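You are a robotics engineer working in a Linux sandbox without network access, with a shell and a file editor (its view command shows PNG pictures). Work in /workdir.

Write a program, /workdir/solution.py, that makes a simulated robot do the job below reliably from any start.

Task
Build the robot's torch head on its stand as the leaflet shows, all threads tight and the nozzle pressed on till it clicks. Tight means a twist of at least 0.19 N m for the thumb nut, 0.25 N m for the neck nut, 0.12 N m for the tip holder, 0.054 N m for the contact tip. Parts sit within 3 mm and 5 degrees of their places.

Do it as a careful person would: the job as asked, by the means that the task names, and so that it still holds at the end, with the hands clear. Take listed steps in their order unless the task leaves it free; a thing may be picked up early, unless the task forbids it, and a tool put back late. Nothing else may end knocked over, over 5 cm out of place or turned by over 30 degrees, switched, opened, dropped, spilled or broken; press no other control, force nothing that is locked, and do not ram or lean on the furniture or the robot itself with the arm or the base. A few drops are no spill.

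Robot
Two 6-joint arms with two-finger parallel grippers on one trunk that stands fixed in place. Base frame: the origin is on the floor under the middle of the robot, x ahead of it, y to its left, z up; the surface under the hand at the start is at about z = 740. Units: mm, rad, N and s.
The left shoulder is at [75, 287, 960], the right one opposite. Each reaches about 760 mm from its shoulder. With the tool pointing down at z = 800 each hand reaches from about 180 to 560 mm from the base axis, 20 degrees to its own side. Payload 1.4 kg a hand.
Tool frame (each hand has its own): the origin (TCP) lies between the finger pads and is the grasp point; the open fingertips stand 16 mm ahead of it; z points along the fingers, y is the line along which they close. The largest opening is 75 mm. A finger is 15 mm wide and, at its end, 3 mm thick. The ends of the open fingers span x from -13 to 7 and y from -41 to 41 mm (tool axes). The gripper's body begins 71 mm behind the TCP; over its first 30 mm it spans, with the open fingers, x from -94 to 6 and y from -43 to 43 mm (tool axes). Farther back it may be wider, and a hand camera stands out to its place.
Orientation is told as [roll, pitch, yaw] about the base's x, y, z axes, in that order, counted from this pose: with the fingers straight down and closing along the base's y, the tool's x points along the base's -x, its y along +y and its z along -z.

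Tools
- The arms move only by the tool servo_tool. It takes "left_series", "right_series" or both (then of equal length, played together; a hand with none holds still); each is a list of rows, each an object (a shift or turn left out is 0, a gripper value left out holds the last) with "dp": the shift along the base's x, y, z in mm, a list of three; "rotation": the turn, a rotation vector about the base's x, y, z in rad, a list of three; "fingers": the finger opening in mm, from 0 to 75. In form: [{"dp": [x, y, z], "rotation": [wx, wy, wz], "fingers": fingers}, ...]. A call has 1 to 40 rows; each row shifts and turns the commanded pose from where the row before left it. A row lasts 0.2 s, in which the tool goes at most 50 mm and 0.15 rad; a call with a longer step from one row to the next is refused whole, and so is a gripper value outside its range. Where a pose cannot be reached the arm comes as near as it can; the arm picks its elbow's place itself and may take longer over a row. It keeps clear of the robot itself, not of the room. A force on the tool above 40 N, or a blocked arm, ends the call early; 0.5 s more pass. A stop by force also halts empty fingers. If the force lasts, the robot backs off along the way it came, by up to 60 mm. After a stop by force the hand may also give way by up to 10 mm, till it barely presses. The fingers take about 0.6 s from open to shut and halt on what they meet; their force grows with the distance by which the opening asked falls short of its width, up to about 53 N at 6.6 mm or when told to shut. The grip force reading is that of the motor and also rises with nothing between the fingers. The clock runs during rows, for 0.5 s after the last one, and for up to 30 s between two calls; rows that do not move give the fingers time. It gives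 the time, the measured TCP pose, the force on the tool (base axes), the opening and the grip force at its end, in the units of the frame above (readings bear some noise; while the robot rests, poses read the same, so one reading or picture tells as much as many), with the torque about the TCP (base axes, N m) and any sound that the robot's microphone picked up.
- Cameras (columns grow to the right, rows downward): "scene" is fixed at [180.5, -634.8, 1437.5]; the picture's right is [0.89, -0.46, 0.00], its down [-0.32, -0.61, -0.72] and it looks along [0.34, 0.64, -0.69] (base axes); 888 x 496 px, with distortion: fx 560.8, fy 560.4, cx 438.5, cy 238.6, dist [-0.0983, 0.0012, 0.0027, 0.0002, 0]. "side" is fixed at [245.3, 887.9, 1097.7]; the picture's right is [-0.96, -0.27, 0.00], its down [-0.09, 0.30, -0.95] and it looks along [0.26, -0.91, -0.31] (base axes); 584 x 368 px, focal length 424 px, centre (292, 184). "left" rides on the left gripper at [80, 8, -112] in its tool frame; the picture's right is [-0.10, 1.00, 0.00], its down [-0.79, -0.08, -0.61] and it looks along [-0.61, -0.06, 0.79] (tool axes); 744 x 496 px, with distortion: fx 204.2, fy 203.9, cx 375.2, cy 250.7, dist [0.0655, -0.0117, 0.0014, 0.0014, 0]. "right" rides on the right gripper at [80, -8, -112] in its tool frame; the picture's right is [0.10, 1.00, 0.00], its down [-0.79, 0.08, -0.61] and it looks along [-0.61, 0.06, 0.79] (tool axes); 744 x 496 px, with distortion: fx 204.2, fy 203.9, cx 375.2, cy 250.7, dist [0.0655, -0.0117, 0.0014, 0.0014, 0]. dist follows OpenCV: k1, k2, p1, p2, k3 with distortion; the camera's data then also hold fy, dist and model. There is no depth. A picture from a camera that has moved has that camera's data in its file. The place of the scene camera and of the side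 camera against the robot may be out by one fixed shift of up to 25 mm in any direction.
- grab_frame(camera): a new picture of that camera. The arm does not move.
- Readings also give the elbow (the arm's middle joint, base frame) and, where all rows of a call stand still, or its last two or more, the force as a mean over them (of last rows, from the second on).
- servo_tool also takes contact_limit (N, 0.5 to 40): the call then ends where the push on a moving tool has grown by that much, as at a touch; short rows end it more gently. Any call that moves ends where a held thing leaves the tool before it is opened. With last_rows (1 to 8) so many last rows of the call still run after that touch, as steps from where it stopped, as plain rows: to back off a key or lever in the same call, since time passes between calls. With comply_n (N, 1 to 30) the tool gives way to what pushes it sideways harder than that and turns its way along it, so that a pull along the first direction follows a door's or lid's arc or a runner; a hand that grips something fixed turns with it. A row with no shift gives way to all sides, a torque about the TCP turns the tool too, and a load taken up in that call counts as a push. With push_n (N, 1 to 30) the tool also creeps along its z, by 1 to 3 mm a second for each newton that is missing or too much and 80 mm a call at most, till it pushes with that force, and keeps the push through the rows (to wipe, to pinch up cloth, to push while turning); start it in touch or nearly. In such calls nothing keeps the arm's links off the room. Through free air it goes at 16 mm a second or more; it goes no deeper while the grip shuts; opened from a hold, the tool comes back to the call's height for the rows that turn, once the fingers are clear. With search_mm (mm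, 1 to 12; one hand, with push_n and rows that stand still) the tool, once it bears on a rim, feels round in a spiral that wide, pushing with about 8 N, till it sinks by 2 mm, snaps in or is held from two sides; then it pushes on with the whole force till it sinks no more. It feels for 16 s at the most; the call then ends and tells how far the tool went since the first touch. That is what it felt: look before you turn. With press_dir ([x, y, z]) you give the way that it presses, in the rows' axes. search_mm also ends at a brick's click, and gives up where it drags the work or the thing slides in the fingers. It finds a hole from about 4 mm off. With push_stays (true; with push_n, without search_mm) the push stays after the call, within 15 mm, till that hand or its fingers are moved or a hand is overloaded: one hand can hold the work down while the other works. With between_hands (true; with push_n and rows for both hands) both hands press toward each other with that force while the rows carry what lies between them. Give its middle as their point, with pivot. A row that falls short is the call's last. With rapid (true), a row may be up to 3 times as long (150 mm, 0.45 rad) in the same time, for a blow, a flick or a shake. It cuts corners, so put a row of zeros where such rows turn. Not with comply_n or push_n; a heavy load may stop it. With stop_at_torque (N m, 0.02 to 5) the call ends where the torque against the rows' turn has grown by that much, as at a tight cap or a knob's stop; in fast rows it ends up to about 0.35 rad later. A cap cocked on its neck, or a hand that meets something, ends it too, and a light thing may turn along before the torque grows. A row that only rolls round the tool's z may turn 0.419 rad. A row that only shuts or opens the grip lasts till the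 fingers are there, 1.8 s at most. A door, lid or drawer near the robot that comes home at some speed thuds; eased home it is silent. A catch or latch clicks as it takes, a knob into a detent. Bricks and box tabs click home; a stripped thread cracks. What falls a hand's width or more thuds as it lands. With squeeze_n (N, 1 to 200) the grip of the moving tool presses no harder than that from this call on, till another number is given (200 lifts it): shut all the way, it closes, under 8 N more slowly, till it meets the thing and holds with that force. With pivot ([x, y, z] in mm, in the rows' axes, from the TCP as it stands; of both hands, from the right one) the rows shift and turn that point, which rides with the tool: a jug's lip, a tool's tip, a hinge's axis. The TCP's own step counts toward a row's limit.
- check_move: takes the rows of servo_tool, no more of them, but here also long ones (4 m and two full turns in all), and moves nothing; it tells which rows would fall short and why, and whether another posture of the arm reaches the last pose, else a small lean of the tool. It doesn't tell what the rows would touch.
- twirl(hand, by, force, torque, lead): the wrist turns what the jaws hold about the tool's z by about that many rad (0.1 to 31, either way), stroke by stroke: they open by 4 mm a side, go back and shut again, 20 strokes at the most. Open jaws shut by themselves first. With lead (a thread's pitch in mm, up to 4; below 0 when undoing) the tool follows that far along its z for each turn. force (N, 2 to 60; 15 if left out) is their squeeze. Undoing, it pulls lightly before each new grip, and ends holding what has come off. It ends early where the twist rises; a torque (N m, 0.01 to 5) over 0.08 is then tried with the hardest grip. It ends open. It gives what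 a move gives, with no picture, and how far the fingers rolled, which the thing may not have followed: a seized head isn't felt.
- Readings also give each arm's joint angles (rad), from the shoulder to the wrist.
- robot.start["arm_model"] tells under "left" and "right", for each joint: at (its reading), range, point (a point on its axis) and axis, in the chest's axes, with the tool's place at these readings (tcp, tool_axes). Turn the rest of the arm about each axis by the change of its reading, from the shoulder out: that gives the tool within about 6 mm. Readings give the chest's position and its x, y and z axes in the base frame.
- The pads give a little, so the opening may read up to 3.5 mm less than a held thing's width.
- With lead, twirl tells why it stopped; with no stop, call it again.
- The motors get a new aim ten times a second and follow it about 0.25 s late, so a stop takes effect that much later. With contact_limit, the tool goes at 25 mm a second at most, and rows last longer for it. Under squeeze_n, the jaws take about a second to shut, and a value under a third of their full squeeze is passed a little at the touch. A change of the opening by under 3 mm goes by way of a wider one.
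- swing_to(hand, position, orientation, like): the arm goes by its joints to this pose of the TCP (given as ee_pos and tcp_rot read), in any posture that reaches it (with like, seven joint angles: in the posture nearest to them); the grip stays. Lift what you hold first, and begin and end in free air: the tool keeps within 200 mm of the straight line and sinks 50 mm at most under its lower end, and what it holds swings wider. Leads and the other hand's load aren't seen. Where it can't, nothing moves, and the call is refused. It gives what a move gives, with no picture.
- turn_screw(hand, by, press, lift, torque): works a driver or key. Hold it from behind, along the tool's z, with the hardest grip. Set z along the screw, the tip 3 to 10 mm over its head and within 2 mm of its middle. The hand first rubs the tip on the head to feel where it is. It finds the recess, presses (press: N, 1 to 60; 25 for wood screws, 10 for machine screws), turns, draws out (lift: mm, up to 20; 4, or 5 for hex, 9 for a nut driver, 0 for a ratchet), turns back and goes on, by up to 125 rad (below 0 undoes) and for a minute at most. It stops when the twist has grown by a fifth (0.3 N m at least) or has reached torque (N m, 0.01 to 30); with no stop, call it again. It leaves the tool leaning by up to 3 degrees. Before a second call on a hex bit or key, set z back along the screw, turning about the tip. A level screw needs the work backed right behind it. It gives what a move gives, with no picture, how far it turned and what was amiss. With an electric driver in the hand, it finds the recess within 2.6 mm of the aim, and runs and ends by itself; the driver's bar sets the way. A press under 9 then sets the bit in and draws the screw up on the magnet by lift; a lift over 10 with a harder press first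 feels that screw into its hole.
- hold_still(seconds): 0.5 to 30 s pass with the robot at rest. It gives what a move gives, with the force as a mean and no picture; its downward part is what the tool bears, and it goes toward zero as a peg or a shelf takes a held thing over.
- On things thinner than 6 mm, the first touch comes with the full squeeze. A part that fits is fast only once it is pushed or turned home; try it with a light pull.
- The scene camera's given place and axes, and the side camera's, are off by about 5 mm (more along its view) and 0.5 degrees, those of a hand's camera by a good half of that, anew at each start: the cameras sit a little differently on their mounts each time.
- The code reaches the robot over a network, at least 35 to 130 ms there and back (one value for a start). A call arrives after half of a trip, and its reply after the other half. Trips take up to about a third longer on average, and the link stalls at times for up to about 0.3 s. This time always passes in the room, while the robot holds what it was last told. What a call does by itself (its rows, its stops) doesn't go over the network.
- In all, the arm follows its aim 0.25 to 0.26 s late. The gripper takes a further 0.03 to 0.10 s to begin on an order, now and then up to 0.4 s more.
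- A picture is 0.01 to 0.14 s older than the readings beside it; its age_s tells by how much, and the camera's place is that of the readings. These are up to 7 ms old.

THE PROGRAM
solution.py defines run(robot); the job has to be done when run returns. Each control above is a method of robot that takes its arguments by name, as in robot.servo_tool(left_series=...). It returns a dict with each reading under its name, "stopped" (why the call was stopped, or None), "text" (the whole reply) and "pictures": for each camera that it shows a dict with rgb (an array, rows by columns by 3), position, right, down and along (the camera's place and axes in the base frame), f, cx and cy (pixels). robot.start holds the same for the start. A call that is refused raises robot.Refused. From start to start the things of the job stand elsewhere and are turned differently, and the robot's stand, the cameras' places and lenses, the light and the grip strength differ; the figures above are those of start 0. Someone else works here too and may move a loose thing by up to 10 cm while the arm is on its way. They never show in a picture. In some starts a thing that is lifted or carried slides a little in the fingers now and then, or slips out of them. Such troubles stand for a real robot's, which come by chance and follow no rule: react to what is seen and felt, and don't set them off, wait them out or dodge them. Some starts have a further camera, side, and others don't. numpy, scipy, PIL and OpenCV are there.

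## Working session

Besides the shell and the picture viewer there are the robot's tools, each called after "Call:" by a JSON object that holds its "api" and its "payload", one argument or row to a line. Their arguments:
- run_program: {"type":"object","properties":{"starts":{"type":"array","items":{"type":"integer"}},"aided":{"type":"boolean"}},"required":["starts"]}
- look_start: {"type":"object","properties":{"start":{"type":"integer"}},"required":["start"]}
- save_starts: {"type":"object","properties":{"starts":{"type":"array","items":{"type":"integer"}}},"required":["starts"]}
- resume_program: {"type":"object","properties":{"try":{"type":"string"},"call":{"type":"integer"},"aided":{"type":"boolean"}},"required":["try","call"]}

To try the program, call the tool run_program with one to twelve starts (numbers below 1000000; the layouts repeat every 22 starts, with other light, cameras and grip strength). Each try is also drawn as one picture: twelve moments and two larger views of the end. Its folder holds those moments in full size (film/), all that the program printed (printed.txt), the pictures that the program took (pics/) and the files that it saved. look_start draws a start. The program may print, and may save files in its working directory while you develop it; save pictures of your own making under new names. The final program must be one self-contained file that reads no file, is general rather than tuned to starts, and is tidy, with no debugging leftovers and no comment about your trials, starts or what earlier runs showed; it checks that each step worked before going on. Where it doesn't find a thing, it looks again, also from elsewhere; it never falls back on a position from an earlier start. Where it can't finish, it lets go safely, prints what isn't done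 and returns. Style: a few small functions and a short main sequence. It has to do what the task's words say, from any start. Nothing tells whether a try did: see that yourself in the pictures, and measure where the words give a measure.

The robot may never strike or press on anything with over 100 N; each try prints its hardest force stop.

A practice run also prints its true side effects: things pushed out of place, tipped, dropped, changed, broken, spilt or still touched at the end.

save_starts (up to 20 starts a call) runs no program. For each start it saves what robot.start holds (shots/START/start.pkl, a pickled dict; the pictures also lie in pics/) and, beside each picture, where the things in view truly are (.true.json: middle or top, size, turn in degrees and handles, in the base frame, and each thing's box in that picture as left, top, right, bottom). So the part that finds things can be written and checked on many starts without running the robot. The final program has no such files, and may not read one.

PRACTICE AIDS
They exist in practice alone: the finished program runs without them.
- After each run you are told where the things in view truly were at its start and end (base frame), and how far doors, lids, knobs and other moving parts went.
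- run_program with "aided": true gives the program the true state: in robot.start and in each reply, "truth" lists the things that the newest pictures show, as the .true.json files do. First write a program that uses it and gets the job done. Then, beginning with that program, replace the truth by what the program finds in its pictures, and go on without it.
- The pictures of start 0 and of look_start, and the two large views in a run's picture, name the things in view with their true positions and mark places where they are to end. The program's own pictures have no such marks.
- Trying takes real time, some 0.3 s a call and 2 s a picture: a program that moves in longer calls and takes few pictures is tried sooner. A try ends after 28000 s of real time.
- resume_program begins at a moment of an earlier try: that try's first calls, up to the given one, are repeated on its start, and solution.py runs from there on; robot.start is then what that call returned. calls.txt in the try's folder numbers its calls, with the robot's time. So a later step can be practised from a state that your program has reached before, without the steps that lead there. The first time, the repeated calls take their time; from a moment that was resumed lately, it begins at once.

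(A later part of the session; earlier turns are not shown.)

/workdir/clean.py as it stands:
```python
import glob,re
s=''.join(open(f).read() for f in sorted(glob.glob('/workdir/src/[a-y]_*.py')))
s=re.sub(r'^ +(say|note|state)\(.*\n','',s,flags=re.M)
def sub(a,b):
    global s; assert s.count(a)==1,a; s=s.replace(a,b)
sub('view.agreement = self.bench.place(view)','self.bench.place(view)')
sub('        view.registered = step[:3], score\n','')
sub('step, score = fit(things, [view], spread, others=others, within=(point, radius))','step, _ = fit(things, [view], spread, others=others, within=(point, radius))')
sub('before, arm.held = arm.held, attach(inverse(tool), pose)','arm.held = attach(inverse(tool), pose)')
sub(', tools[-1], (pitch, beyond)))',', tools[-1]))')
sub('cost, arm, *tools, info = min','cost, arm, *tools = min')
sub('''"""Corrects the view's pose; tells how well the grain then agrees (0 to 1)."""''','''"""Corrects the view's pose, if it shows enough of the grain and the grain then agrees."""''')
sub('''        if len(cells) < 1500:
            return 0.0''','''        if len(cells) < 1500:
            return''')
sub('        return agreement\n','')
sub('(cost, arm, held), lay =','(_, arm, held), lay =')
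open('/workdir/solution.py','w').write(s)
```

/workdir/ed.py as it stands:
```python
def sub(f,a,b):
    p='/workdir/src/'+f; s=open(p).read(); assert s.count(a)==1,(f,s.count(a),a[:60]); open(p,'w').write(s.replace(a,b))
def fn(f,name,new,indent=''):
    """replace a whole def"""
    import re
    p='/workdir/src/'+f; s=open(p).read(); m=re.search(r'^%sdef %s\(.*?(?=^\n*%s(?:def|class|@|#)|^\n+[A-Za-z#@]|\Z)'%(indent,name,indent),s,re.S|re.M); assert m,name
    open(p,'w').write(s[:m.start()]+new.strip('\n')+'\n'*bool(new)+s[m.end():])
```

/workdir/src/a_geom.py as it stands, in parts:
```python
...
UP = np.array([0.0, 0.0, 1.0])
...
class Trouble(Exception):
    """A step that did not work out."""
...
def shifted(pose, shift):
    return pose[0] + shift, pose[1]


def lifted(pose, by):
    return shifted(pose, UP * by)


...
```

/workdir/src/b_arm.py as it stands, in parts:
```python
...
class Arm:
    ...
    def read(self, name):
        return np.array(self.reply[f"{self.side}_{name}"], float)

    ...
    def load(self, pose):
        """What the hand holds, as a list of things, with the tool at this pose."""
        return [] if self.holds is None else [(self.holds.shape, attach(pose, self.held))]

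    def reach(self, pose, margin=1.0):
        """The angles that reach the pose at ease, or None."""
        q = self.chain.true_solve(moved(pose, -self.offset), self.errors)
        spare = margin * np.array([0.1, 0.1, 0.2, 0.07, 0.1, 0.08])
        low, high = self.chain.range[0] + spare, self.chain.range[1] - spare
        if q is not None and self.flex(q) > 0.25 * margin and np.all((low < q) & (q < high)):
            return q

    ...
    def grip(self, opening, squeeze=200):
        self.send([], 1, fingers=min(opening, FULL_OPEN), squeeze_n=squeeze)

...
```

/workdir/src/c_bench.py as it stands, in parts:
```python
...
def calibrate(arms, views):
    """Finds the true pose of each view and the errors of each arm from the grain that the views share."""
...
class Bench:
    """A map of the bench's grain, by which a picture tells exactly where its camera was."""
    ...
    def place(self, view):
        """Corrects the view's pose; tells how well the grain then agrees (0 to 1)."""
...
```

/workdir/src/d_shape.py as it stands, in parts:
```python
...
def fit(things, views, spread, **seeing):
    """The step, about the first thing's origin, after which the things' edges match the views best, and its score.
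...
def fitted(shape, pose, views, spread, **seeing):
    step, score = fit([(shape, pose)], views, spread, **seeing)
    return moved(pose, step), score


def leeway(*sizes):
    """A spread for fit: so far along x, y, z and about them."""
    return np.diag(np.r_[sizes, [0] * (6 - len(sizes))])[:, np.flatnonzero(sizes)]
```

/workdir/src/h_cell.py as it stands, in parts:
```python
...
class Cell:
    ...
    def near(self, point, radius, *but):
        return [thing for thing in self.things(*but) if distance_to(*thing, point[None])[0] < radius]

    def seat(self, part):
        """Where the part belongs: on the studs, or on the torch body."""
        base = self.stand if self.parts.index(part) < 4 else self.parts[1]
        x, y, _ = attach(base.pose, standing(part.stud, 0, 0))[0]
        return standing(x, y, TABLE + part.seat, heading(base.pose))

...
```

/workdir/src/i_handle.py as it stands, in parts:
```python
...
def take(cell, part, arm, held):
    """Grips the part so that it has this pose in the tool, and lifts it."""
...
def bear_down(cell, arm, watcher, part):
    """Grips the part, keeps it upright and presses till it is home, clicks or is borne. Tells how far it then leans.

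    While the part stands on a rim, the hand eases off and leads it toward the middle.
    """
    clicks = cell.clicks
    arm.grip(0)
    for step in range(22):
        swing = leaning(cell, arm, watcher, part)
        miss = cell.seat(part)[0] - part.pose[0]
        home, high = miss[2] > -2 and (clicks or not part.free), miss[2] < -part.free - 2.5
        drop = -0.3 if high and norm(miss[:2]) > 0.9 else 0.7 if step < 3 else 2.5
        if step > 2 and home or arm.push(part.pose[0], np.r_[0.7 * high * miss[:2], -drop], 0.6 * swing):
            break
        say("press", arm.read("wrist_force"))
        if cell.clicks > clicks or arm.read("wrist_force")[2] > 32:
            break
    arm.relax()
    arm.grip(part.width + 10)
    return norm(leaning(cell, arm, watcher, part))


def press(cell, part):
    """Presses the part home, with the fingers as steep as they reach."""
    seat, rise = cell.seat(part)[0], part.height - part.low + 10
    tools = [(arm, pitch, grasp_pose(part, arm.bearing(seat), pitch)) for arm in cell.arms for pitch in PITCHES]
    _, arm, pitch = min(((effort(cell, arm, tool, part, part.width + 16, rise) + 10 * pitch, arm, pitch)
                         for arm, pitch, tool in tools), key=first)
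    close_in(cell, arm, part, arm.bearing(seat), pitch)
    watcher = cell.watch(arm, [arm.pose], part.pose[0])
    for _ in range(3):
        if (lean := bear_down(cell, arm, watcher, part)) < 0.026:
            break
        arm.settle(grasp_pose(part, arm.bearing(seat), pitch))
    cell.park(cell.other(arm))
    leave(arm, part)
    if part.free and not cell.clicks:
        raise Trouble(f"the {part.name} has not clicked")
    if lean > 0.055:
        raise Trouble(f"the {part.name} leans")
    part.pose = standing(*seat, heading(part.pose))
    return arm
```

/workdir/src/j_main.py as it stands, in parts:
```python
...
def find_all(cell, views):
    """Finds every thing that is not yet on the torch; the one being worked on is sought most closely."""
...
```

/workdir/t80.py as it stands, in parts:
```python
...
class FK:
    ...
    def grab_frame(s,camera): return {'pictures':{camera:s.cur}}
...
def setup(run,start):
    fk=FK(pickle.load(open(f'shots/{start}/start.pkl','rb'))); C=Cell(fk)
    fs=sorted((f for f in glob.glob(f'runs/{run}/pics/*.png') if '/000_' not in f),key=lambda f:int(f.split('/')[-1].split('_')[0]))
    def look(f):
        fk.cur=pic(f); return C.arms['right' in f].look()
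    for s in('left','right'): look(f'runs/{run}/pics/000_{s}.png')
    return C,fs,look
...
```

Call:
{"api": "run_program", "payload": {
  "starts": [222,223,224,226,227,228,230,231,232,233,234,235]
}}

```text
start 222: the program ran to its end; ended at 3018 s after 1307 calls; force stops 0; side effects: none; picture: runs/066_start222/film.png
truly, at the start (base frame, mm): insulating plate middle [276.0, 270.0, 745.0], turned 108.0 degrees; torch body middle [542.0, 234.0, 766.0], turned 31.0 degrees; rubber boot middle [641.0, 386.0, 755.0], turned 47.0 degrees; torch neck middle [570.0, -105.0, 808.0], turned -90.0 degrees; wire liner middle [570.0, -165.0, 768.0], turned -90.0 degrees; insulator sleeve middle [421.0, -171.0, 747.0], turned -28.0 degrees; gas diffuser middle [563.0, 102.0, 746.0], turned -148.0 degrees; thumb nut middle [582.0, 495.0, 749.0], turned -35.0 degrees; thumb nut middle [391.0, 100.0, 749.0], turned 23.0 degrees; neck nut middle [493.0, -252.0, 749.0], turned 111.0 degrees; tip holder middle [492.0, -79.0, 758.0], turned 58.0 degrees; contact tip middle [570.0, -220.0, 791.0], turned -90.0 degrees; gas nozzle middle [368.0, -26.0, 777.0], turned 160.0 degrees
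truly, at the end (base frame, mm): insulating plate middle [490.0, 51.0, 773.0], turned 90.0 degrees; torch body middle [491.0, 50.0, 804.0], turned 90.0 degrees; rubber boot middle [491.0, 50.0, 801.0], turned 3.0 degrees; torch neck middle [490.0, 50.0, 856.0], turned -90.0 degrees; insulator sleeve middle [491.0, 51.0, 883.0], turned -5.0 degrees; gas diffuser middle [490.0, 50.0, 919.0], turned -141.0 degrees; thumb nut middle [490.0, 100.0, 795.0], turned -122.0 degrees; thumb nut middle [490.0, 0.0, 795.0], turned 6.0 degrees; neck nut middle [491.0, 50.0, 829.0], turned 129.0 degrees; tip holder middle [490.0, 50.0, 908.0], turned 42.0 degrees; contact tip middle [490.0, 50.0, 934.0], turned -54.0 degrees; gas nozzle middle [490.0, 50.0, 916.0], turned -178.0 degrees
Fitting the torch body: the torch body is not where it was
The torch head is built.

start 223: the program ran to its end; ended at 2946 s after 1316 calls; force stops 0; side effects: none; picture: runs/066_start223/film.png
truly, at the start (base frame, mm): insulating plate middle [334.0, 59.0, 745.0], turned 114.0 degrees; torch body middle [509.0, 485.0, 766.0], turned -100.0 degrees; rubber boot middle [321.0, 249.0, 755.0], turned 96.0 degrees; torch neck middle [570.0, -155.0, 808.0], turned -90.0 degrees; wire liner middle [570.0, -215.0, 768.0], turned -90.0 degrees; insulator sleeve middle [422.0, 11.0, 747.0], turned -71.0 degrees; gas diffuser middle [309.0, -210.0, 746.0], turned 22.0 degrees; thumb nut middle [547.0, 120.0, 749.0], turned 174.0 degrees; thumb nut middle [553.0, 22.0, 749.0], turned -140.0 degrees; neck nut middle [562.0, -373.0, 749.0], turned -88.0 degrees; tip holder middle [614.0, 8.0, 758.0], turned -153.0 degrees; contact tip middle [570.0, -270.0, 791.0], turned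 -90.0 degrees; gas nozzle middle [346.0, -159.0, 777.0], turned 111.0 degrees
truly, at the end (base frame, mm): insulating plate middle [490.0, -1.0, 773.0], turned 90.0 degrees; torch body middle [491.0, 0.0, 804.0], turned -90.0 degrees; rubber boot middle [491.0, 0.0, 801.0], turned 102.0 degrees; torch neck middle [491.0, 0.0, 856.0], turned -90.0 degrees; wire liner middle [490.0, 0.0, 886.0], turned -65.0 degrees; insulator sleeve middle [491.0, 0.0, 883.0], turned -33.0 degrees; gas diffuser middle [490.0, -1.0, 919.0], turned 11.0 degrees; thumb nut middle [490.0, 50.0, 795.0], turned 72.0 degrees; thumb nut middle [490.0, -50.0, 795.0], turned 137.0 degrees; neck nut middle [491.0, 0.0, 829.0], turned -63.0 degrees; tip holder middle [491.0, 0.0, 908.0], turned -162.0 degrees; contact tip middle [491.0, 0.0, 934.0], turned -54.0 degrees; gas nozzle middle [490.0, 0.0, 916.0], turned 116.0 degrees
The torch head is built.

start 224: the program ran to its end; ended at 2893 s after 1343 calls; force stops 0; side effects: none; picture: runs/066_start224/film.png
truly, at the start (base frame, mm): insulating plate middle [256.0, 155.0, 745.0], turned -17.0 degrees; torch body middle [361.0, -1.0, 766.0], turned 35.0 degrees; rubber boot middle [303.0, 286.0, 755.0], turned -141.0 degrees; torch neck middle [570.0, -205.0, 808.0], turned -90.0 degrees; wire liner middle [570.0, -265.0, 768.0], turned -90.0 degrees; insulator sleeve middle [435.0, -204.0, 747.0], turned -179.0 degrees; gas diffuser middle [605.0, 48.0, 746.0], turned -51.0 degrees; thumb nut middle [567.0, 258.0, 749.0], turned 134.0 degrees; thumb nut middle [488.0, 372.0, 749.0], turned 118.0 degrees; neck nut middle [508.0, -424.0, 749.0], turned 114.0 degrees; tip holder middle [606.0, -21.0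, 758.0], turned 175.0 degrees; contact tip middle [570.0, -320.0, 791.0], turned -90.0 degrees; gas nozzle middle [654.0, -330.0, 777.0], turned 32.0 degrees
truly, at the end (base frame, mm): insulating plate middle [490.0, -49.0, 773.0], turned -90.0 degrees; torch body middle [490.0, -49.0, 804.0], turned 90.0 degrees; rubber boot middle [491.0, -49.0, 801.0], turned -168.0 degrees; torch neck middle [491.0, -49.0, 856.0], turned -90.0 degrees; insulator sleeve middle [491.0, -49.0, 883.0], turned -156.0 degrees; gas diffuser middle [491.0, -50.0, 919.0], turned -60.0 degrees; thumb nut middle [490.0, 0.0, 795.0], turned 65.0 degrees; thumb nut middle [490.0, -100.0, 795.0], turned 2.0 degrees; neck nut middle [490.0, -49.0, 829.0], turned 141.0 degrees; tip holder middle [491.0, -49.0, 908.0], turned 147.0 degrees; contact tip middle [491.0, -49.0, 934.0], turned -54.0 degrees; gas nozzle middle [491.0, -50.0, 917.0], turned 74.0 degrees
The torch head is built.

start 226: the program ran to its end; ended at 2943 s after 1275 calls; force stops 0; side effects: none; picture: runs/066_start226/film.png
truly, at the start (base frame, mm): insulating plate middle [359.0, 209.0, 745.0], turned 33.0 degrees; torch body middle [572.0, 254.0, 766.0], turned 124.0 degrees; rubber boot middle [464.0, 417.0, 755.0], turned 32.0 degrees; torch neck middle [570.0, -105.0, 808.0], turned -90.0 degrees; wire liner middle [570.0, -165.0, 768.0], turned -90.0 degrees; insulator sleeve middle [324.0, 49.0, 747.0], turned 99.0 degrees; gas diffuser middle [382.0, -65.0, 746.0], turned -58.0 degrees; thumb nut middle [690.0, 385.0, 749.0], turned -136.0 degrees; thumb nut middle [381.0, 120.0, 749.0], turned 51.0 degrees; neck nut middle [397.0, -199.0, 749.0], turned -22.0 degrees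; tip holder middle [588.0, 96.0, 758.0], turned -147.0 degrees; contact tip middle [570.0, -220.0, 791.0], turned -90.0 degrees; gas nozzle middle [472.0, -269.0, 777.0], turned -57.0 degrees
truly, at the end (base frame, mm): insulating plate middle [490.0, 50.0, 773.0], turned 90.0 degrees; torch body middle [490.0, 49.0, 804.0], turned 89.0 degrees; rubber boot middle [491.0, 49.0, 801.0], turned -29.0 degrees; torch neck middle [490.0, 49.0, 856.0], turned -89.0 degrees; insulator sleeve middle [490.0, 49.0, 883.0], turned 107.0 degrees; gas diffuser middle [490.0, 49.0, 919.0], turned -32.0 degrees; thumb nut middle [490.0, 100.0, 795.0], turned 138.0 degrees; thumb nut middle [490.0, 0.0, 795.0], turned 32.0 degrees; neck nut middle [490.0, 49.0, 829.0], turned -18.0 degrees; tip holder middle [490.0, 49.0, 908.0], turned -142.0 degrees; contact tip middle [490.0, 49.0, 934.0], turned -65.0 degrees; gas nozzle middle [490.0, 50.0, 917.0], turned -33.0 degrees
The torch head is built.

start 227: the program ran to its end; ended at 2703 s after 1240 calls; force stops 0; side effects: none; picture: runs/066_start227/film.png
truly, at the start (base frame, mm): insulating plate middle [338.0, 163.0, 745.0], turned -15.0 degrees; torch body middle [649.0, 501.0, 766.0], turned -36.0 degrees; rubber boot middle [416.0, 330.0, 755.0], turned -63.0 degrees; torch neck middle [570.0, -5.0, 808.0], turned -90.0 degrees; insulator sleeve middle [468.0, -10.0, 747.0], turned -139.0 degrees; gas diffuser middle [352.0, -53.0, 746.0], turned -75.0 degrees; thumb nut middle [544.0, 574.0, 749.0], turned -28.0 degrees; thumb nut middle [508.0, 425.0, 749.0], turned -132.0 degrees; neck nut middle [535.0, -239.0, 749.0], turned 54.0 degrees; tip holder middle [511.0, -94.0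, 758.0], turned 89.0 degrees; contact tip middle [570.0, -120.0, 791.0], turned -90.0 degrees; gas nozzle middle [480.0, -138.0, 777.0], turned 167.0 degrees
truly, at the end (base frame, mm): insulating plate middle [489.0, 150.0, 773.0], turned -90.0 degrees; torch body middle [491.0, 149.0, 804.0], turned -90.0 degrees; rubber boot middle [491.0, 149.0, 801.0], turned -109.0 degrees; torch neck middle [491.0, 149.0, 856.0], turned -90.0 degrees; insulator sleeve middle [491.0, 149.0, 883.0], turned -117.0 degrees; gas diffuser middle [491.0, 149.0, 919.0], turned -35.0 degrees; thumb nut middle [490.0, 100.0, 795.0], turned -147.0 degrees; thumb nut middle [490.0, 200.0, 795.0], turned 143.0 degrees; neck nut middle [491.0, 149.0, 829.0], turned 75.0 degrees; tip holder middle [491.0, 149.0, 908.0], turned 110.0 degrees; contact tip middle [491.0, 149.0, 934.0], turned -73.0 degrees; gas nozzle middle [490.0, 149.0, 916.0], turned -167.0 degrees
The torch head is built.

start 228: the program ran to its end; ended at 3052 s after 1363 calls; force stops 0; side effects: none; picture: runs/066_start228/film.png
truly, at the start (base frame, mm): insulating plate middle [380.0, 104.0, 745.0], turned 41.0 degrees; torch body middle [625.0, 286.0, 766.0], turned 17.0 degrees; rubber boot middle [493.0, 351.0, 755.0], turned -94.0 degrees; torch neck middle [570.0, -155.0, 808.0], turned -90.0 degrees; wire liner middle [570.0, -215.0, 768.0], turned -90.0 degrees; insulator sleeve middle [495.0, -150.0, 747.0], turned 78.0 degrees; gas diffuser middle [520.0, 137.0, 746.0], turned 129.0 degrees; thumb nut middle [291.0, 269.0, 749.0], turned -125.0 degrees; thumb nut middle [573.0, 483.0, 749.0], turned -163.0 degrees; neck nut middle [705.0, -280.0, 749.0], turned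 48.0 degrees; tip holder middle [472.0, -276.0, 758.0], turned 39.0 degrees; contact tip middle [570.0, -270.0, 791.0], turned -90.0 degrees; gas nozzle middle [372.0, -288.0, 777.0], turned 170.0 degrees
truly, at the end (base frame, mm): insulating plate middle [490.0, 1.0, 773.0], turned 90.0 degrees; torch body middle [490.0, -1.0, 804.0], turned -90.0 degrees; rubber boot middle [491.0, -1.0, 801.0], turned -148.0 degrees; torch neck middle [490.0, 0.0, 856.0], turned -90.0 degrees; insulator sleeve middle [490.0, 0.0, 883.0], turned 91.0 degrees; gas diffuser middle [489.0, 0.0, 919.0], turned 115.0 degrees; thumb nut middle [490.0, 50.0, 795.0], turned -122.0 degrees; thumb nut middle [490.0, -50.0, 795.0], turned 79.0 degrees; neck nut middle [490.0, -1.0, 829.0], turned 27.0 degrees; tip holder middle [490.0, 0.0, 908.0], turned 66.0 degrees; contact tip middle [490.0, 0.0, 934.0], turned -61.0 degrees; gas nozzle middle [489.0, 0.0, 917.0], turned -159.0 degrees
The torch head is built.

start 230: the program ran to its end; ended at 3091 s after 1345 calls; force stops 0; side effects: none; picture: runs/066_start230/film.png
truly, at the start (base frame, mm): insulating plate middle [328.0, 289.0, 745.0], turned 42.0 degrees; torch body middle [345.0, 1.0, 766.0], turned 54.0 degrees; rubber boot middle [582.0, 229.0, 755.0], turned -59.0 degrees; torch neck middle [570.0, -105.0, 808.0], turned -90.0 degrees; wire liner middle [570.0, -165.0, 768.0], turned -90.0 degrees; insulator sleeve middle [297.0, -284.0, 747.0], turned 132.0 degrees; gas diffuser middle [637.0, -259.0, 746.0], turned -12.0 degrees; thumb nut middle [520.0, 413.0, 749.0], turned 98.0 degrees; thumb nut middle [509.0, 271.0, 749.0], turned -59.0 degrees; neck nut middle [497.0, -181.0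, 749.0], turned -137.0 degrees; tip holder middle [573.0, 59.0, 758.0], turned -46.0 degrees; contact tip middle [570.0, -220.0, 791.0], turned -90.0 degrees; gas nozzle middle [518.0, -413.0, 777.0], turned 172.0 degrees
truly, at the end (base frame, mm): insulating plate middle [490.0, 49.0, 773.0], turned -90.0 degrees; torch body middle [490.0, 50.0, 804.0], turned 90.0 degrees; rubber boot middle [491.0, 50.0, 801.0], turned -108.0 degrees; torch neck middle [490.0, 50.0, 856.0], turned -88.0 degrees; insulator sleeve middle [490.0, 50.0, 883.0], turned 168.0 degrees; thumb nut middle [490.0, 100.0, 795.0], turned 10.0 degrees; thumb nut middle [490.0, 0.0, 795.0], turned -147.0 degrees; neck nut middle [490.0, 50.0, 829.0], turned -133.0 degrees; tip holder middle [490.0, 50.0, 908.0], turned -8.0 degrees; contact tip middle [490.0, 50.0, 934.0], turned -70.0 degrees; gas nozzle middle [491.0, 50.0, 917.0], turned -130.0 degrees
Fitting the rubber boot: the rubber boot is not where it was
The torch head is built.

start 231: the program ran to its end; ended at 2861 s after 1249 calls; force stops 0; side effects: none; picture: runs/066_start231/film.png
truly, at the start (base frame, mm): insulating plate middle [453.0, 340.0, 745.0], turned -53.0 degrees; torch body middle [608.0, 281.0, 766.0], turned 100.0 degrees; rubber boot middle [514.0, 207.0, 755.0], turned -91.0 degrees; torch neck middle [570.0, -105.0, 808.0], turned -90.0 degrees; wire liner middle [570.0, -165.0, 768.0], turned -90.0 degrees; insulator sleeve middle [451.0, -233.0, 747.0], turned -20.0 degrees; gas diffuser middle [408.0, 130.0, 746.0], turned 158.0 degrees; thumb nut middle [566.0, 453.0, 749.0], turned -15.0 degrees; thumb nut middle [446.0, 225.0, 749.0], turned 147.0 degrees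; neck nut middle [334.0, -141.0, 749.0], turned -100.0 degrees; tip holder middle [452.0, -82.0, 758.0], turned 126.0 degrees; contact tip middle [570.0, -220.0, 791.0], turned -90.0 degrees; gas nozzle middle [637.0, -245.0, 777.0], turned 31.0 degrees
truly, at the end (base frame, mm): insulating plate middle [490.0, 49.0, 773.0], turned -89.0 degrees; torch body middle [491.0, 50.0, 804.0], turned 90.0 degrees; rubber boot middle [491.0, 49.0, 801.0], turned -118.0 degrees; torch neck middle [491.0, 50.0, 856.0], turned -88.0 degrees; insulator sleeve middle [491.0, 50.0, 883.0], turned 4.0 degrees; gas diffuser middle [490.0, 49.0, 919.0], turned 149.0 degrees; thumb nut middle [490.0, 100.0, 795.0], turned -103.0 degrees; thumb nut middle [490.0, 0.0, 795.0], turned 63.0 degrees; neck nut middle [491.0, 50.0, 829.0], turned -94.0 degrees; tip holder middle [491.0, 50.0, 908.0], turned 116.0 degrees; contact tip middle [491.0, 50.0, 934.0], turned -54.0 degrees; gas nozzle middle [491.0, 49.0, 917.0], turned 71.0 degrees
The torch head is built.

start 232: the program ran to its end; ended at 4834 s after 2401 calls; force stops 1, the hardest at 42 N; side effects: none; picture: runs/066_start232/film.png
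truly, at the start (base frame, mm): insulating plate middle [470.0, 226.0, 745.0], turned 132.0 degrees; torch body middle [273.0, 275.0, 766.0], turned 122.0 degrees; rubber boot middle [373.0, 370.0, 755.0], turned -173.0 degrees; torch neck middle [570.0, -105.0, 808.0], turned -90.0 degrees; wire liner middle [570.0, -165.0, 768.0], turned -90.0 degrees; insulator sleeve middle [341.0, -231.0, 747.0], turned -126.0 degrees; gas diffuser middle [377.0, 148.0, 746.0], turned -61.0 degrees; thumb nut middle [533.0, 365.0, 749.0], turned -127.0 degrees; thumb nut middle [305.0, 123.0, 749.0], turned 173.0 degrees; neck nut middle [454.0, -97.0, 749.0], turned 172.0 degrees; tip holder middle [566.0, -332.0, 758.0], turned -97.0 degrees; contact tip middle [570.0, -220.0, 791.0], turned -90.0 degrees; gas nozzle middle [410.0, -370.0, 777.0], turned 93.0 degrees
truly, at the end (base frame, mm): insulating plate middle [490.0, 49.0, 773.0], turned 90.0 degrees; torch body middle [491.0, 50.0, 804.0], turned 90.0 degrees; rubber boot middle [491.0, 50.0, 801.0], turned 142.0 degrees; torch neck middle [491.0, 50.0, 856.0], turned -88.0 degrees; insulator sleeve middle [491.0, 50.0, 883.0], turned -87.0 degrees; gas diffuser middle [491.0, 50.0, 919.0], turned -59.0 degrees; thumb nut middle [490.0, 100.0, 795.0], turned 144.0 degrees; thumb nut middle [490.0, 0.0, 795.0], turned 138.0 degrees; neck nut middle [491.0, 50.0, 829.0], turned 175.0 degrees; tip holder middle [491.0, 50.0, 908.0], turned -54.0 degrees; gas nozzle middle [491.0, 50.0, 916.0], turned 139.0 degrees
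Fitting the gas nozzle: the gas nozzle has not clicked
Fitting the gas nozzle: the gas nozzle has not clicked
Fitting the gas nozzle: the gas nozzle has not clicked
Fitting the gas nozzle: the gas nozzle has not clicked
Fitting the gas nozzle: the gas nozzle has not clicked
Fitting the gas nozzle: the gas nozzle has not clicked
Fitting the gas nozzle: the gas nozzle has not clicked
Fitting the gas nozzle: the gas nozzle has not clicked
Not done: gas nozzle

start 233: the program ran to its end; ended at 3268 s after 1399 calls; force stops 0; side effects: none; picture: runs/066_start233/film.png
truly, at the start (base frame, mm): insulating plate middle [526.0, 328.0, 745.0], turned 84.0 degrees; torch body middle [317.0, 423.0, 766.0], turned -114.0 degrees; rubber boot middle [410.0, 278.0, 755.0], turned 37.0 degrees; torch neck middle [570.0, -105.0, 808.0], turned -90.0 degrees; wire liner middle [570.0, -165.0, 768.0], turned -90.0 degrees; insulator sleeve middle [326.0, -257.0, 747.0], turned 90.0 degrees; gas diffuser middle [609.0, -269.0, 746.0], turned 149.0 degrees; thumb nut middle [631.0, 309.0, 749.0], turned -39.0 degrees; thumb nut middle [418.0, 405.0, 749.0], turned -49.0 degrees; neck nut middle [421.0, -89.0, 749.0], turned -78.0 degrees; tip holder middle [377.0, 84.0, 758.0], turned -86.0 degrees; contact tip middle [570.0, -220.0, 791.0], turned -90.0 degrees; gas nozzle middle [535.0, -282.0, 777.0], turned -107.0 degrees
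truly, at the end (base frame, mm): insulating plate middle [490.0, 50.0, 773.0], turned -89.0 degrees; torch body middle [490.0, 49.0, 804.0], turned 90.0 degrees; rubber boot middle [491.0, 49.0, 801.0], turned 1.0 degrees; torch neck middle [490.0, 50.0, 856.0], turned -90.0 degrees; insulator sleeve middle [491.0, 50.0, 883.0], turned 123.0 degrees; thumb nut middle [490.0, 100.0, 795.0], turned -74.0 degrees; thumb nut middle [490.0, 0.0, 795.0], turned -149.0 degrees; neck nut middle [490.0, 49.0, 829.0], turned -65.0 degrees; tip holder middle [490.0, 50.0, 908.0], turned -108.0 degrees; contact tip middle [490.0, 50.0, 934.0], turned -61.0 degrees; gas nozzle middle [490.0, 50.0, 917.0], turned -92.0 degrees
Fitting the thumb nut: the thumb nut is not where it was
The torch head is built.

start 234: the program ran to its end; ended at 3302 s after 1386 calls; force stops 0; side effects: none; picture: runs/066_start234/film.png
truly, at the start (base frame, mm): insulating plate middle [658.0, 340.0, 745.0], turned 104.0 degrees; torch body middle [484.0, 278.0, 766.0], turned -164.0 degrees; rubber boot middle [498.0, 472.0, 755.0], turned 24.0 degrees; torch neck middle [570.0, -105.0, 808.0], turned -90.0 degrees; wire liner middle [570.0, -165.0, 768.0], turned -90.0 degrees; insulator sleeve middle [622.0, 48.0, 747.0], turned 92.0 degrees; gas diffuser middle [444.0, -107.0, 746.0], turned -172.0 degrees; thumb nut middle [524.0, 186.0, 749.0], turned 108.0 degrees; thumb nut middle [622.0, 235.0, 749.0], turned -96.0 degrees; neck nut middle [368.0, 99.0, 749.0], turned 143.0 degrees; tip holder middle [388.0, -235.0, 758.0], turned -180.0 degrees; contact tip middle [570.0, -220.0, 791.0], turned -90.0 degrees; gas nozzle middle [482.0, -373.0, 777.0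], turned -110.0 degrees
truly, at the end (base frame, mm): insulating plate middle [490.0, 49.0, 773.0], turned 90.0 degrees; torch body middle [491.0, 49.0, 804.0], turned 90.0 degrees; rubber boot middle [491.0, 49.0, 801.0], turned -28.0 degrees; torch neck middle [490.0, 49.0, 856.0], turned -87.0 degrees; insulator sleeve middle [491.0, 49.0, 883.0], turned 123.0 degrees; thumb nut middle [490.0, 0.0, 795.0], turned 30.0 degrees; thumb nut middle [490.0, 100.0, 795.0], turned -162.0 degrees; neck nut middle [491.0, 49.0, 829.0], turned 123.0 degrees; tip holder middle [490.0, 49.0, 908.0], turned -166.0 degrees; contact tip middle [490.0, 49.0, 934.0], turned -63.0 degrees; gas nozzle middle [490.0, 49.0, 916.0], turned -61.0 degrees
The torch head is built.

start 235: the program ran to its end; ended at 2693 s after 1252 calls; force stops 0; side effects: none; picture: runs/066_start235/film.png
truly, at the start (base frame, mm): insulating plate middle [488.0, 122.0, 745.0], turned 170.0 degrees; torch body middle [370.0, 371.0, 766.0], turned 20.0 degrees; rubber boot middle [493.0, 290.0, 755.0], turned -162.0 degrees; torch neck middle [570.0, -205.0, 808.0], turned -90.0 degrees; wire liner middle [570.0, -265.0, 768.0], turned -90.0 degrees; insulator sleeve middle [578.0, -76.0, 747.0], turned -116.0 degrees; gas diffuser middle [417.0, -65.0, 746.0], turned -104.0 degrees; thumb nut middle [631.0, 88.0, 749.0], turned 113.0 degrees; thumb nut middle [598.0, 188.0, 749.0], turned -12.0 degrees; neck nut middle [351.0, 109.0, 749.0], turned 74.0 degrees; tip holder middle [438.0, -451.0, 758.0], turned 48.0 degrees; contact tip middle [570.0, -320.0, 791.0], turned -90.0 degrees; gas nozzle middle [634.0, -157.0, 777.0], turned 1.0 degrees
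truly, at the end (base frame, mm): insulating plate middle [490.0, -51.0, 773.0], turned 90.0 degrees; torch body middle [490.0, -51.0, 804.0], turned -90.0 degrees; rubber boot middle [491.0, -51.0, 801.0], turned 160.0 degrees; torch neck middle [490.0, -51.0, 856.0], turned -89.0 degrees; insulator sleeve middle [490.0, -50.0, 883.0], turned -154.0 degrees; gas diffuser middle [490.0, -51.0, 919.0], turned -71.0 degrees; thumb nut middle [490.0, 0.0, 795.0], turned 62.0 degrees; thumb nut middle [490.0, -100.0, 795.0], turned -96.0 degrees; neck nut middle [490.0, -51.0, 829.0], turned 30.0 degrees; tip holder middle [490.0, -51.0, 908.0], turned 81.0 degrees; contact tip middle [490.0, -51.0, 934.0], turned -62.0 degrees; gas nozzle middle [490.0, -51.0, 917.0], turned 15.0 degrees
The torch head is built.
```

```bash
cd /workdir; python3 - <<'E'
import os,json,cv2,numpy as np
R='/workdir/runs/066_start232/'
fs=sorted((f for f in os.listdir(R+'pics') if f.endswith('png') and not f.startswith('000')),key=lambda f:int(f.split('_')[0]))
L=[l.split() for l in open(R+'calls.txt')]
g=[l for l in L if l[3]=='grab_frame']
print(len(fs),len(g))
for f,l in zip(fs,g):
    if 1180<int(l[0])<1330:
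        d=json.load(open(R+'pics/'+f[:-4]+'.json')); print(l[0],l[1],f[:-4],[round(x) for x in d['position']],end=' | ')
E
```

```text
855 855
1183 2845.4 1252_right [268, -350, 818] | 1188 2850.1 1257_right [269, -351, 811] | 1195 2878.9 1264_right [390, -50, 1034] | 1196 2879.2 1265_left [365, 195, 948] | 1202 2885.5 1271_right [393, -49, 1001] | 1203 2885.8 1272_left [365, 195, 947] | 1207 2889.3 1276_right [392, -50, 1001] | 1208 2889.6 1277_left [365, 195, 947] | 1228 2910.0 1297_right [393, -50, 954] | 1229 2910.3 1298_left [365, 195, 947] | 1239 2956.1 1309_left [388, 125, 1051] | 1248 2978.3 1318_left [390, 126, 996] | 1249 2978.6 1319_right [387, -156, 904] | 1251 2980.2 1321_left [390, 126, 996] | 1252 2980.4 1322_right [387, -156, 904] | 1254 2982.1 1324_left [390, 125, 996] | 1255 2982.4 1325_right [387, -156, 904] | 1257 2984.0 1327_left [389, 124, 996] | 1258 2984.3 1328_right [387, -156, 904] | 1260 2985.9 1330_left [389, 124, 996] | 1261 2986.2 1331_right [387, -156, 904] | 1263 2987.8 1333_left [389, 124, 994] | 1264 2988.1 1334_right [386, -156, 903] | 1266 2989.7 1336_left [389, 124, 993] | 1267 2990.0 1337_right [386, -156, 903] | 1269 2991.6 1339_left [389, 125, 991] | 1270 2991.9 1340_right [386, -156, 903] | 1272 2993.5 1342_left [388, 125, 988] | 1273 2993.8 1343_right [386, -156, 903] | 1275 2995.4 1345_left [389, 126, 987] | 1276 2995.7 1346_right [386, -156, 903] | 1278 2997.3 1348_left [389, 126, 987] | 1279 2997.5 1349_right [386, -156, 903] | 1281 2999.1 1351_left [389, 124, 987] | 1282 2999.4 1352_right [386, -156, 903] | 1284 3001.0 1354_left [389, 125, 987] | 1285 3001.2 1355_right [386, -156, 903] | 1287 3002.8 1357_left [389, 127, 984] | 1288 3003.0 1358_right [386, -156, 903] | 1290 3004.7 1360_left [388, 126, 982] | 1291 3004.9 1361_right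 [386, -156, 903] | 1293 3006.5 1363_left [388, 127, 980] | 1294 3006.8 1364_right [386, -156, 903] | 1296 3008.4 1366_left [387, 127, 977] | 1297 3008.7 1367_right [386, -156, 903] | 1299 3010.3 1369_left [387, 127, 976] | 1300 3010.6 1370_right [386, -156, 903] | 1304 3014.4 1374_left [386, 129, 978] | 1305 3014.7 1375_right [386, -156, 903] | 1315 3052.6 1385_left [402, 465, 1041] | 1317 3057.3 1387_left [464, 525, 960] | 1319 3062.2 1389_left [434, 289, 1036] | 1321 3069.4 1391_left [339, 486, 951] | 1323 3075.6 1393_left [269, 282, 1106] | 1325 3081.6 1395_left [315, 193, 1027] | 1327 3088.3 1397_left [490, 334, 1018] | 
```

Call:
{"api": "save_starts", "payload": {
  "starts": [232]
}}

```text
shots/232: start.pkl, pics/000_scene.true.json, pics/000_right.true.json, pics/000_left.true.json, pics/000_side.true.json
```

```bash
cd /workdir && cat > t81.py <<'E'
__name__='x'; exec(open('t80.py').read())
C,fs,look=setup('066_start232',232)
V=calibrate(C.arms,[look(f) for f in fs[:18]]); C.bench=Bench(V); find_all(C,V)
for p in C.parts: p.pose=C.seat(p)
P=C.parts[-1]; seat=P.pose; ims=[]
for n in ['1298_left','1309_left']+[f'{k}_right' for k in (1319,1322,1325,1328,1331,1334,1337,1340,1343,1346,1349,1352,1375)]:
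    A=C.arms['right' in n]; v=look(f'runs/066_start232/pics/{n}.png'); ag=C.bench.place(v)
    th=C.near(seat[0],60,P); st,_=fit(th,[v],leeway(1,1,1),others=[P.thing],within=(seat[0]-40*UP,45)); v.pose=shifted(v.pose,-st[:3])
    pose,sc=fitted(P.shape,lifted(seat,2),[v],leeway(.5,.5,3.5,.03,.03),others=th); print(n,round(ag,2),pose[0]-seat[0],round(sc,2))
E
python3 t81.py; grep -h "heard" runs/06[2-5]*/log.txt runs/05[5-7]*/log.txt | sed 's/.*!!//' | sort | uniq -c | sort -rn | cut -c1-200 | head
```

```text
1298_left 0.9 [-0.06 -0.25  3.78] 0.5
1309_left 0.87 [ 0.04 -0.23  2.6 ] 0.75
1319_right 0.79 [-0.16  0.12  3.98] 0.45
1322_right 0.79 [-0.15  0.13  3.84] 0.45
1325_right 0.79 [-0.15  0.14  3.87] 0.45
1328_right 0.79 [-0.19  0.15  3.66] 0.45
1331_right 0.79 [-0.18  0.15  3.67] 0.45
1334_right 0.79 [-0.13  0.1   2.86] 0.45
1337_right 0.79 [-0.24  0.1  -1.17] 0.45
1340_right 0.79 [-0.16  0.11 -0.99] 0.46
1343_right 0.8 [-0.11  0.09 -1.38] 0.46
1346_right 0.8 [-0.11  0.08 -1.26] 0.45
1349_right 0.8 [-0.14  0.09 -1.35] 0.45
1352_right 0.79 [-0.11  0.07 -1.31] 0.46
1375_right 0.8 [-0.2   0.01 -0.95] 0.43
     38   ['heard: snap']
      1   ['heard: thud']
```

```bash
cd /workdir && cat > solution.py <<'E'
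def extra(r):
    return [l[:150] for l in r["text"].split("\n") if not l.startswith(("left_", "right_", "chest"))], [k for k in r if not k.startswith(("left_", "right_"))]
def run(robot):
    print("start", extra(robot.start))
    for c in ("left", "right"):
        print(c, extra(robot.grab_frame(camera=c)))
    print("next", extra(robot.servo_tool(left_series=[{"dp": [0, 0, -2.5]}, {"dp": [0, 0, 0]}, {"dp": [0, 0, 0]}])))
E
python3 - <<'E'
exec(open('/workdir/ed.py').read())
sub('i_handle.py','''    clicks = cell.clicks
    arm.grip(0)''','''    clicks, homes = cell.clicks, 0
    arm.grip(0)''')
sub('i_handle.py','''        home, high = miss[2] > -2 and (clicks or not part.free), miss[2] < -part.free - 2.5
''','''        homes, high = (homes + 1) * (miss[2] > -2), miss[2] < -part.free - 2.5
''')
sub('i_handle.py','if step > 2 and home or arm.push','if homes > 3 or arm.push')
sub('i_handle.py','''    if part.free and not cell.clicks:
        raise Trouble(f"the {part.name} has not clicked")''','''    if part.free and not cell.clicks and part.pose[0][2] > seat[2] + 0.8:
        raise Trouble(f"the {part.name} has not clicked")''')
sub('i_handle.py','''    """Presses the part home, with the fingers as steep as they reach."""''','''    """Presses the part home, with the fingers as steep as they reach. A catch has to be heard or seen to take."""''')
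E
```

```text
(no output)
```

Call:
{"api": "resume_program", "payload": {
  "try": "066_start232",
  "call": 1265
}}

```text
start 232: the program ran to its end; ended at 2991 s after 3 calls; force stops 0; side effects: th nozzle is still touched; picture: runs/068_start232/film.png
truly, at the start (base frame, mm): insulating plate middle [470.0, 226.0, 745.0], turned 132.0 degrees; torch body middle [273.0, 275.0, 766.0], turned 122.0 degrees; rubber boot middle [373.0, 370.0, 755.0], turned -173.0 degrees; torch neck middle [570.0, -105.0, 808.0], turned -90.0 degrees; wire liner middle [570.0, -165.0, 768.0], turned -90.0 degrees; insulator sleeve middle [341.0, -231.0, 747.0], turned -126.0 degrees; gas diffuser middle [377.0, 148.0, 746.0], turned -61.0 degrees; thumb nut middle [533.0, 365.0, 749.0], turned -127.0 degrees; thumb nut middle [305.0, 123.0, 749.0], turned 173.0 degrees; neck nut middle [454.0, -97.0, 749.0], turned 172.0 degrees; tip holder middle [566.0, -332.0, 758.0], turned -97.0 degrees; contact tip middle [570.0, -220.0, 791.0], turned -90.0 degrees; gas nozzle middle [410.0, -370.0, 777.0], turned 93.0 degrees
truly, at the end (base frame, mm): insulating plate middle [490.0, 49.0, 773.0], turned 90.0 degrees; torch body middle [491.0, 51.0, 804.0], turned 90.0 degrees; rubber boot middle [491.0, 50.0, 801.0], turned 142.0 degrees; torch neck middle [491.0, 51.0, 856.0], turned -88.0 degrees; insulator sleeve middle [491.0, 50.0, 883.0], turned -87.0 degrees; gas diffuser middle [490.0, 50.0, 919.0], turned -55.0 degrees; thumb nut middle [490.0, 100.0, 795.0], turned 143.0 degrees; thumb nut middle [490.0, 0.0, 795.0], turned 138.0 degrees; neck nut middle [491.0, 51.0, 829.0], turned 174.0 degrees; tip holder middle [491.0, 51.0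, 908.0], turned -53.0 degrees; gas nozzle middle [491.0, 50.0, 918.0], turned 148.0 degrees; leaflet middle [761.0, -3.0, 873.0], turned -103.0 degrees
start (['clock: 2989.6', "left joints allow a turn about the tool's z of: [2.094, -2.094]"], ['stopped', 'text', 'clock', "left joints allow a turn about the tool's z of", 'chest position', 'chest axes', 'pictures', 'arm_model'])
left (['taken'], ['stopped', 'text', 'taken', 'pictures'])
right (['taken'], ['stopped', 'text', 'taken', 'pictures'])
next (['clock: 2991.1', "left joints allow a turn about the tool's z of: [2.094, -2.094]"], ['stopped', 'text', 'clock', "left joints allow a turn about the tool's z of", 'chest position', 'chest axes', 'pictures'])
```

```bash
cd /workdir && cat > solution.py <<'E'
import time
def extra(r):
    return [l[:150] for l in r["text"].split("\n") if not l.startswith(("left", "right", "chest", "clock", "taken"))]
def z(r):
    return [t["foot_top_z"] for t in r.get("truth", []) if "nozzle" in t["name"]]
def run(robot):
    for step in range(5):
        for c in ("left", "right"):
            r = robot.grab_frame(camera=c); print(c, extra(r), z(r), end="; ")
        r = robot.servo_tool(left_series=[{"dp": [0, 0, -2.5]}, {"dp": [0, 0, 0]}, {"dp": [0, 0, 0]}])
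        print("push", extra(r), r["left_wrist_force"])
E
```

```text
(no output)
```

Call:
{"api": "resume_program", "payload": {
  "try": "066_start232",
  "call": 1265,
  "aided": true
}}

```text
start 232: the program ran to its end; ended at 2997 s after 15 calls; force stops 0; side effects: th nozzle is still touched; picture: runs/069_start232/film.png
truly, at the start (base frame, mm): insulating plate middle [470.0, 226.0, 745.0], turned 132.0 degrees; torch body middle [273.0, 275.0, 766.0], turned 122.0 degrees; rubber boot middle [373.0, 370.0, 755.0], turned -173.0 degrees; torch neck middle [570.0, -105.0, 808.0], turned -90.0 degrees; wire liner middle [570.0, -165.0, 768.0], turned -90.0 degrees; insulator sleeve middle [341.0, -231.0, 747.0], turned -126.0 degrees; gas diffuser middle [377.0, 148.0, 746.0], turned -61.0 degrees; thumb nut middle [533.0, 365.0, 749.0], turned -127.0 degrees; thumb nut middle [305.0, 123.0, 749.0], turned 173.0 degrees; neck nut middle [454.0, -97.0, 749.0], turned 172.0 degrees; tip holder middle [566.0, -332.0, 758.0], turned -97.0 degrees; contact tip middle [570.0, -220.0, 791.0], turned -90.0 degrees; gas nozzle middle [410.0, -370.0, 777.0], turned 93.0 degrees
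truly, at the end (base frame, mm): insulating plate middle [490.0, 49.0, 773.0], turned 90.0 degrees; torch body middle [491.0, 51.0, 804.0], turned 90.0 degrees; rubber boot middle [491.0, 50.0, 801.0], turned 142.0 degrees; torch neck middle [491.0, 51.0, 856.0], turned -88.0 degrees; insulator sleeve middle [491.0, 50.0, 883.0], turned -87.0 degrees; thumb nut middle [490.0, 100.0, 795.0], turned 143.0 degrees; thumb nut middle [490.0, 0.0, 795.0], turned 138.0 degrees; neck nut middle [491.0, 51.0, 829.0], turned 174.0 degrees; gas nozzle middle [491.0, 50.0, 916.0], turned 148.0 degrees; leaflet middle [761.0, -3.0, 873.0], turned -103.0 degrees
left [] [[883.0, 957.0]]; right [] [[883.0, 957.0]]; push [] [-1.4, 0.6, 9.7]
left [] [[880.0, 955.0]]; right [] [[880.0, 955.0]]; push ['heard: snap'] [-0.4, 0.1, 13.9]
left [] [[879.0, 953.0]]; right [] [[879.0, 953.0]]; push [] [-1.1, 0.5, 15.3]
left [] [[879.0, 953.0]]; right [] [[879.0, 953.0]]; push [] [-2.0, 1.2, 17.3]
left [] [[879.0, 953.0]]; right [] [[879.0, 953.0]]; push [] [-3.6, 2.5, 19.5]
```

```bash
cd /workdir && cat > solution.py <<'E'
import time
def extra(r):
    return [l[:150] for l in r["text"].split("\n") if not l.startswith(("left", "right", "chest", "clock", "taken"))]
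def z(r):
    return [t["foot_top_z"][0] for t in r.get("truth", []) if "nozzle" in t["name"]]
def run(robot):
    for step in range(7):
        r = robot.servo_tool(left_series=[{"dp": [0, 0, -0.8]}])
        print("push", extra(r), end=" ")
        for c in ("left", "right", "right"):
            r = robot.grab_frame(camera=c); print(extra(r), z(r), end="; "); time.sleep(2)
        print()
E
```

```text
(no output)
```

Call:
{"api": "resume_program", "payload": {
  "try": "066_start232",
  "call": 1265,
  "aided": true
}}

```text
start 232: the program ran to its end; ended at 3039 s after 28 calls; force stops 0; side effects: th nozzle is still touched; picture: runs/070_start232/film.png
truly, at the start (base frame, mm): insulating plate middle [470.0, 226.0, 745.0], turned 132.0 degrees; torch body middle [273.0, 275.0, 766.0], turned 122.0 degrees; rubber boot middle [373.0, 370.0, 755.0], turned -173.0 degrees; torch neck middle [570.0, -105.0, 808.0], turned -90.0 degrees; wire liner middle [570.0, -165.0, 768.0], turned -90.0 degrees; insulator sleeve middle [341.0, -231.0, 747.0], turned -126.0 degrees; gas diffuser middle [377.0, 148.0, 746.0], turned -61.0 degrees; thumb nut middle [533.0, 365.0, 749.0], turned -127.0 degrees; thumb nut middle [305.0, 123.0, 749.0], turned 173.0 degrees; neck nut middle [454.0, -97.0, 749.0], turned 172.0 degrees; tip holder middle [566.0, -332.0, 758.0], turned -97.0 degrees; contact tip middle [570.0, -220.0, 791.0], turned -90.0 degrees; gas nozzle middle [410.0, -370.0, 777.0], turned 93.0 degrees
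truly, at the end (base frame, mm): insulating plate middle [490.0, 49.0, 773.0], turned 90.0 degrees; torch body middle [491.0, 51.0, 804.0], turned 90.0 degrees; rubber boot middle [491.0, 50.0, 801.0], turned 142.0 degrees; torch neck middle [491.0, 51.0, 856.0], turned -88.0 degrees; insulator sleeve middle [491.0, 50.0, 883.0], turned -87.0 degrees; thumb nut middle [490.0, 100.0, 795.0], turned 143.0 degrees; thumb nut middle [490.0, 0.0, 795.0], turned 138.0 degrees; neck nut middle [491.0, 51.0, 829.0], turned 174.0 degrees; gas nozzle middle [491.0, 50.0, 916.0], turned 148.0 degrees; leaflet middle [761.0, -3.0, 873.0], turned -103.0 degrees
push [] [] [883.0]; [] [883.0]; [] [883.0]; 
push [] [] [881.0]; [] [881.0]; [] [881.0]; 
push [] [] [881.0]; [] [881.0]; [] [881.0]; 
push ['heard: snap'] [] [879.0]; [] [879.0]; [] [879.0]; 
push [] [] [879.0]; [] [879.0]; [] [879.0]; 
push [] [] [879.0]; [] [879.0]; [] [879.0]; 
push [] [] [879.0]; [] [879.0]; [] [879.0];
```

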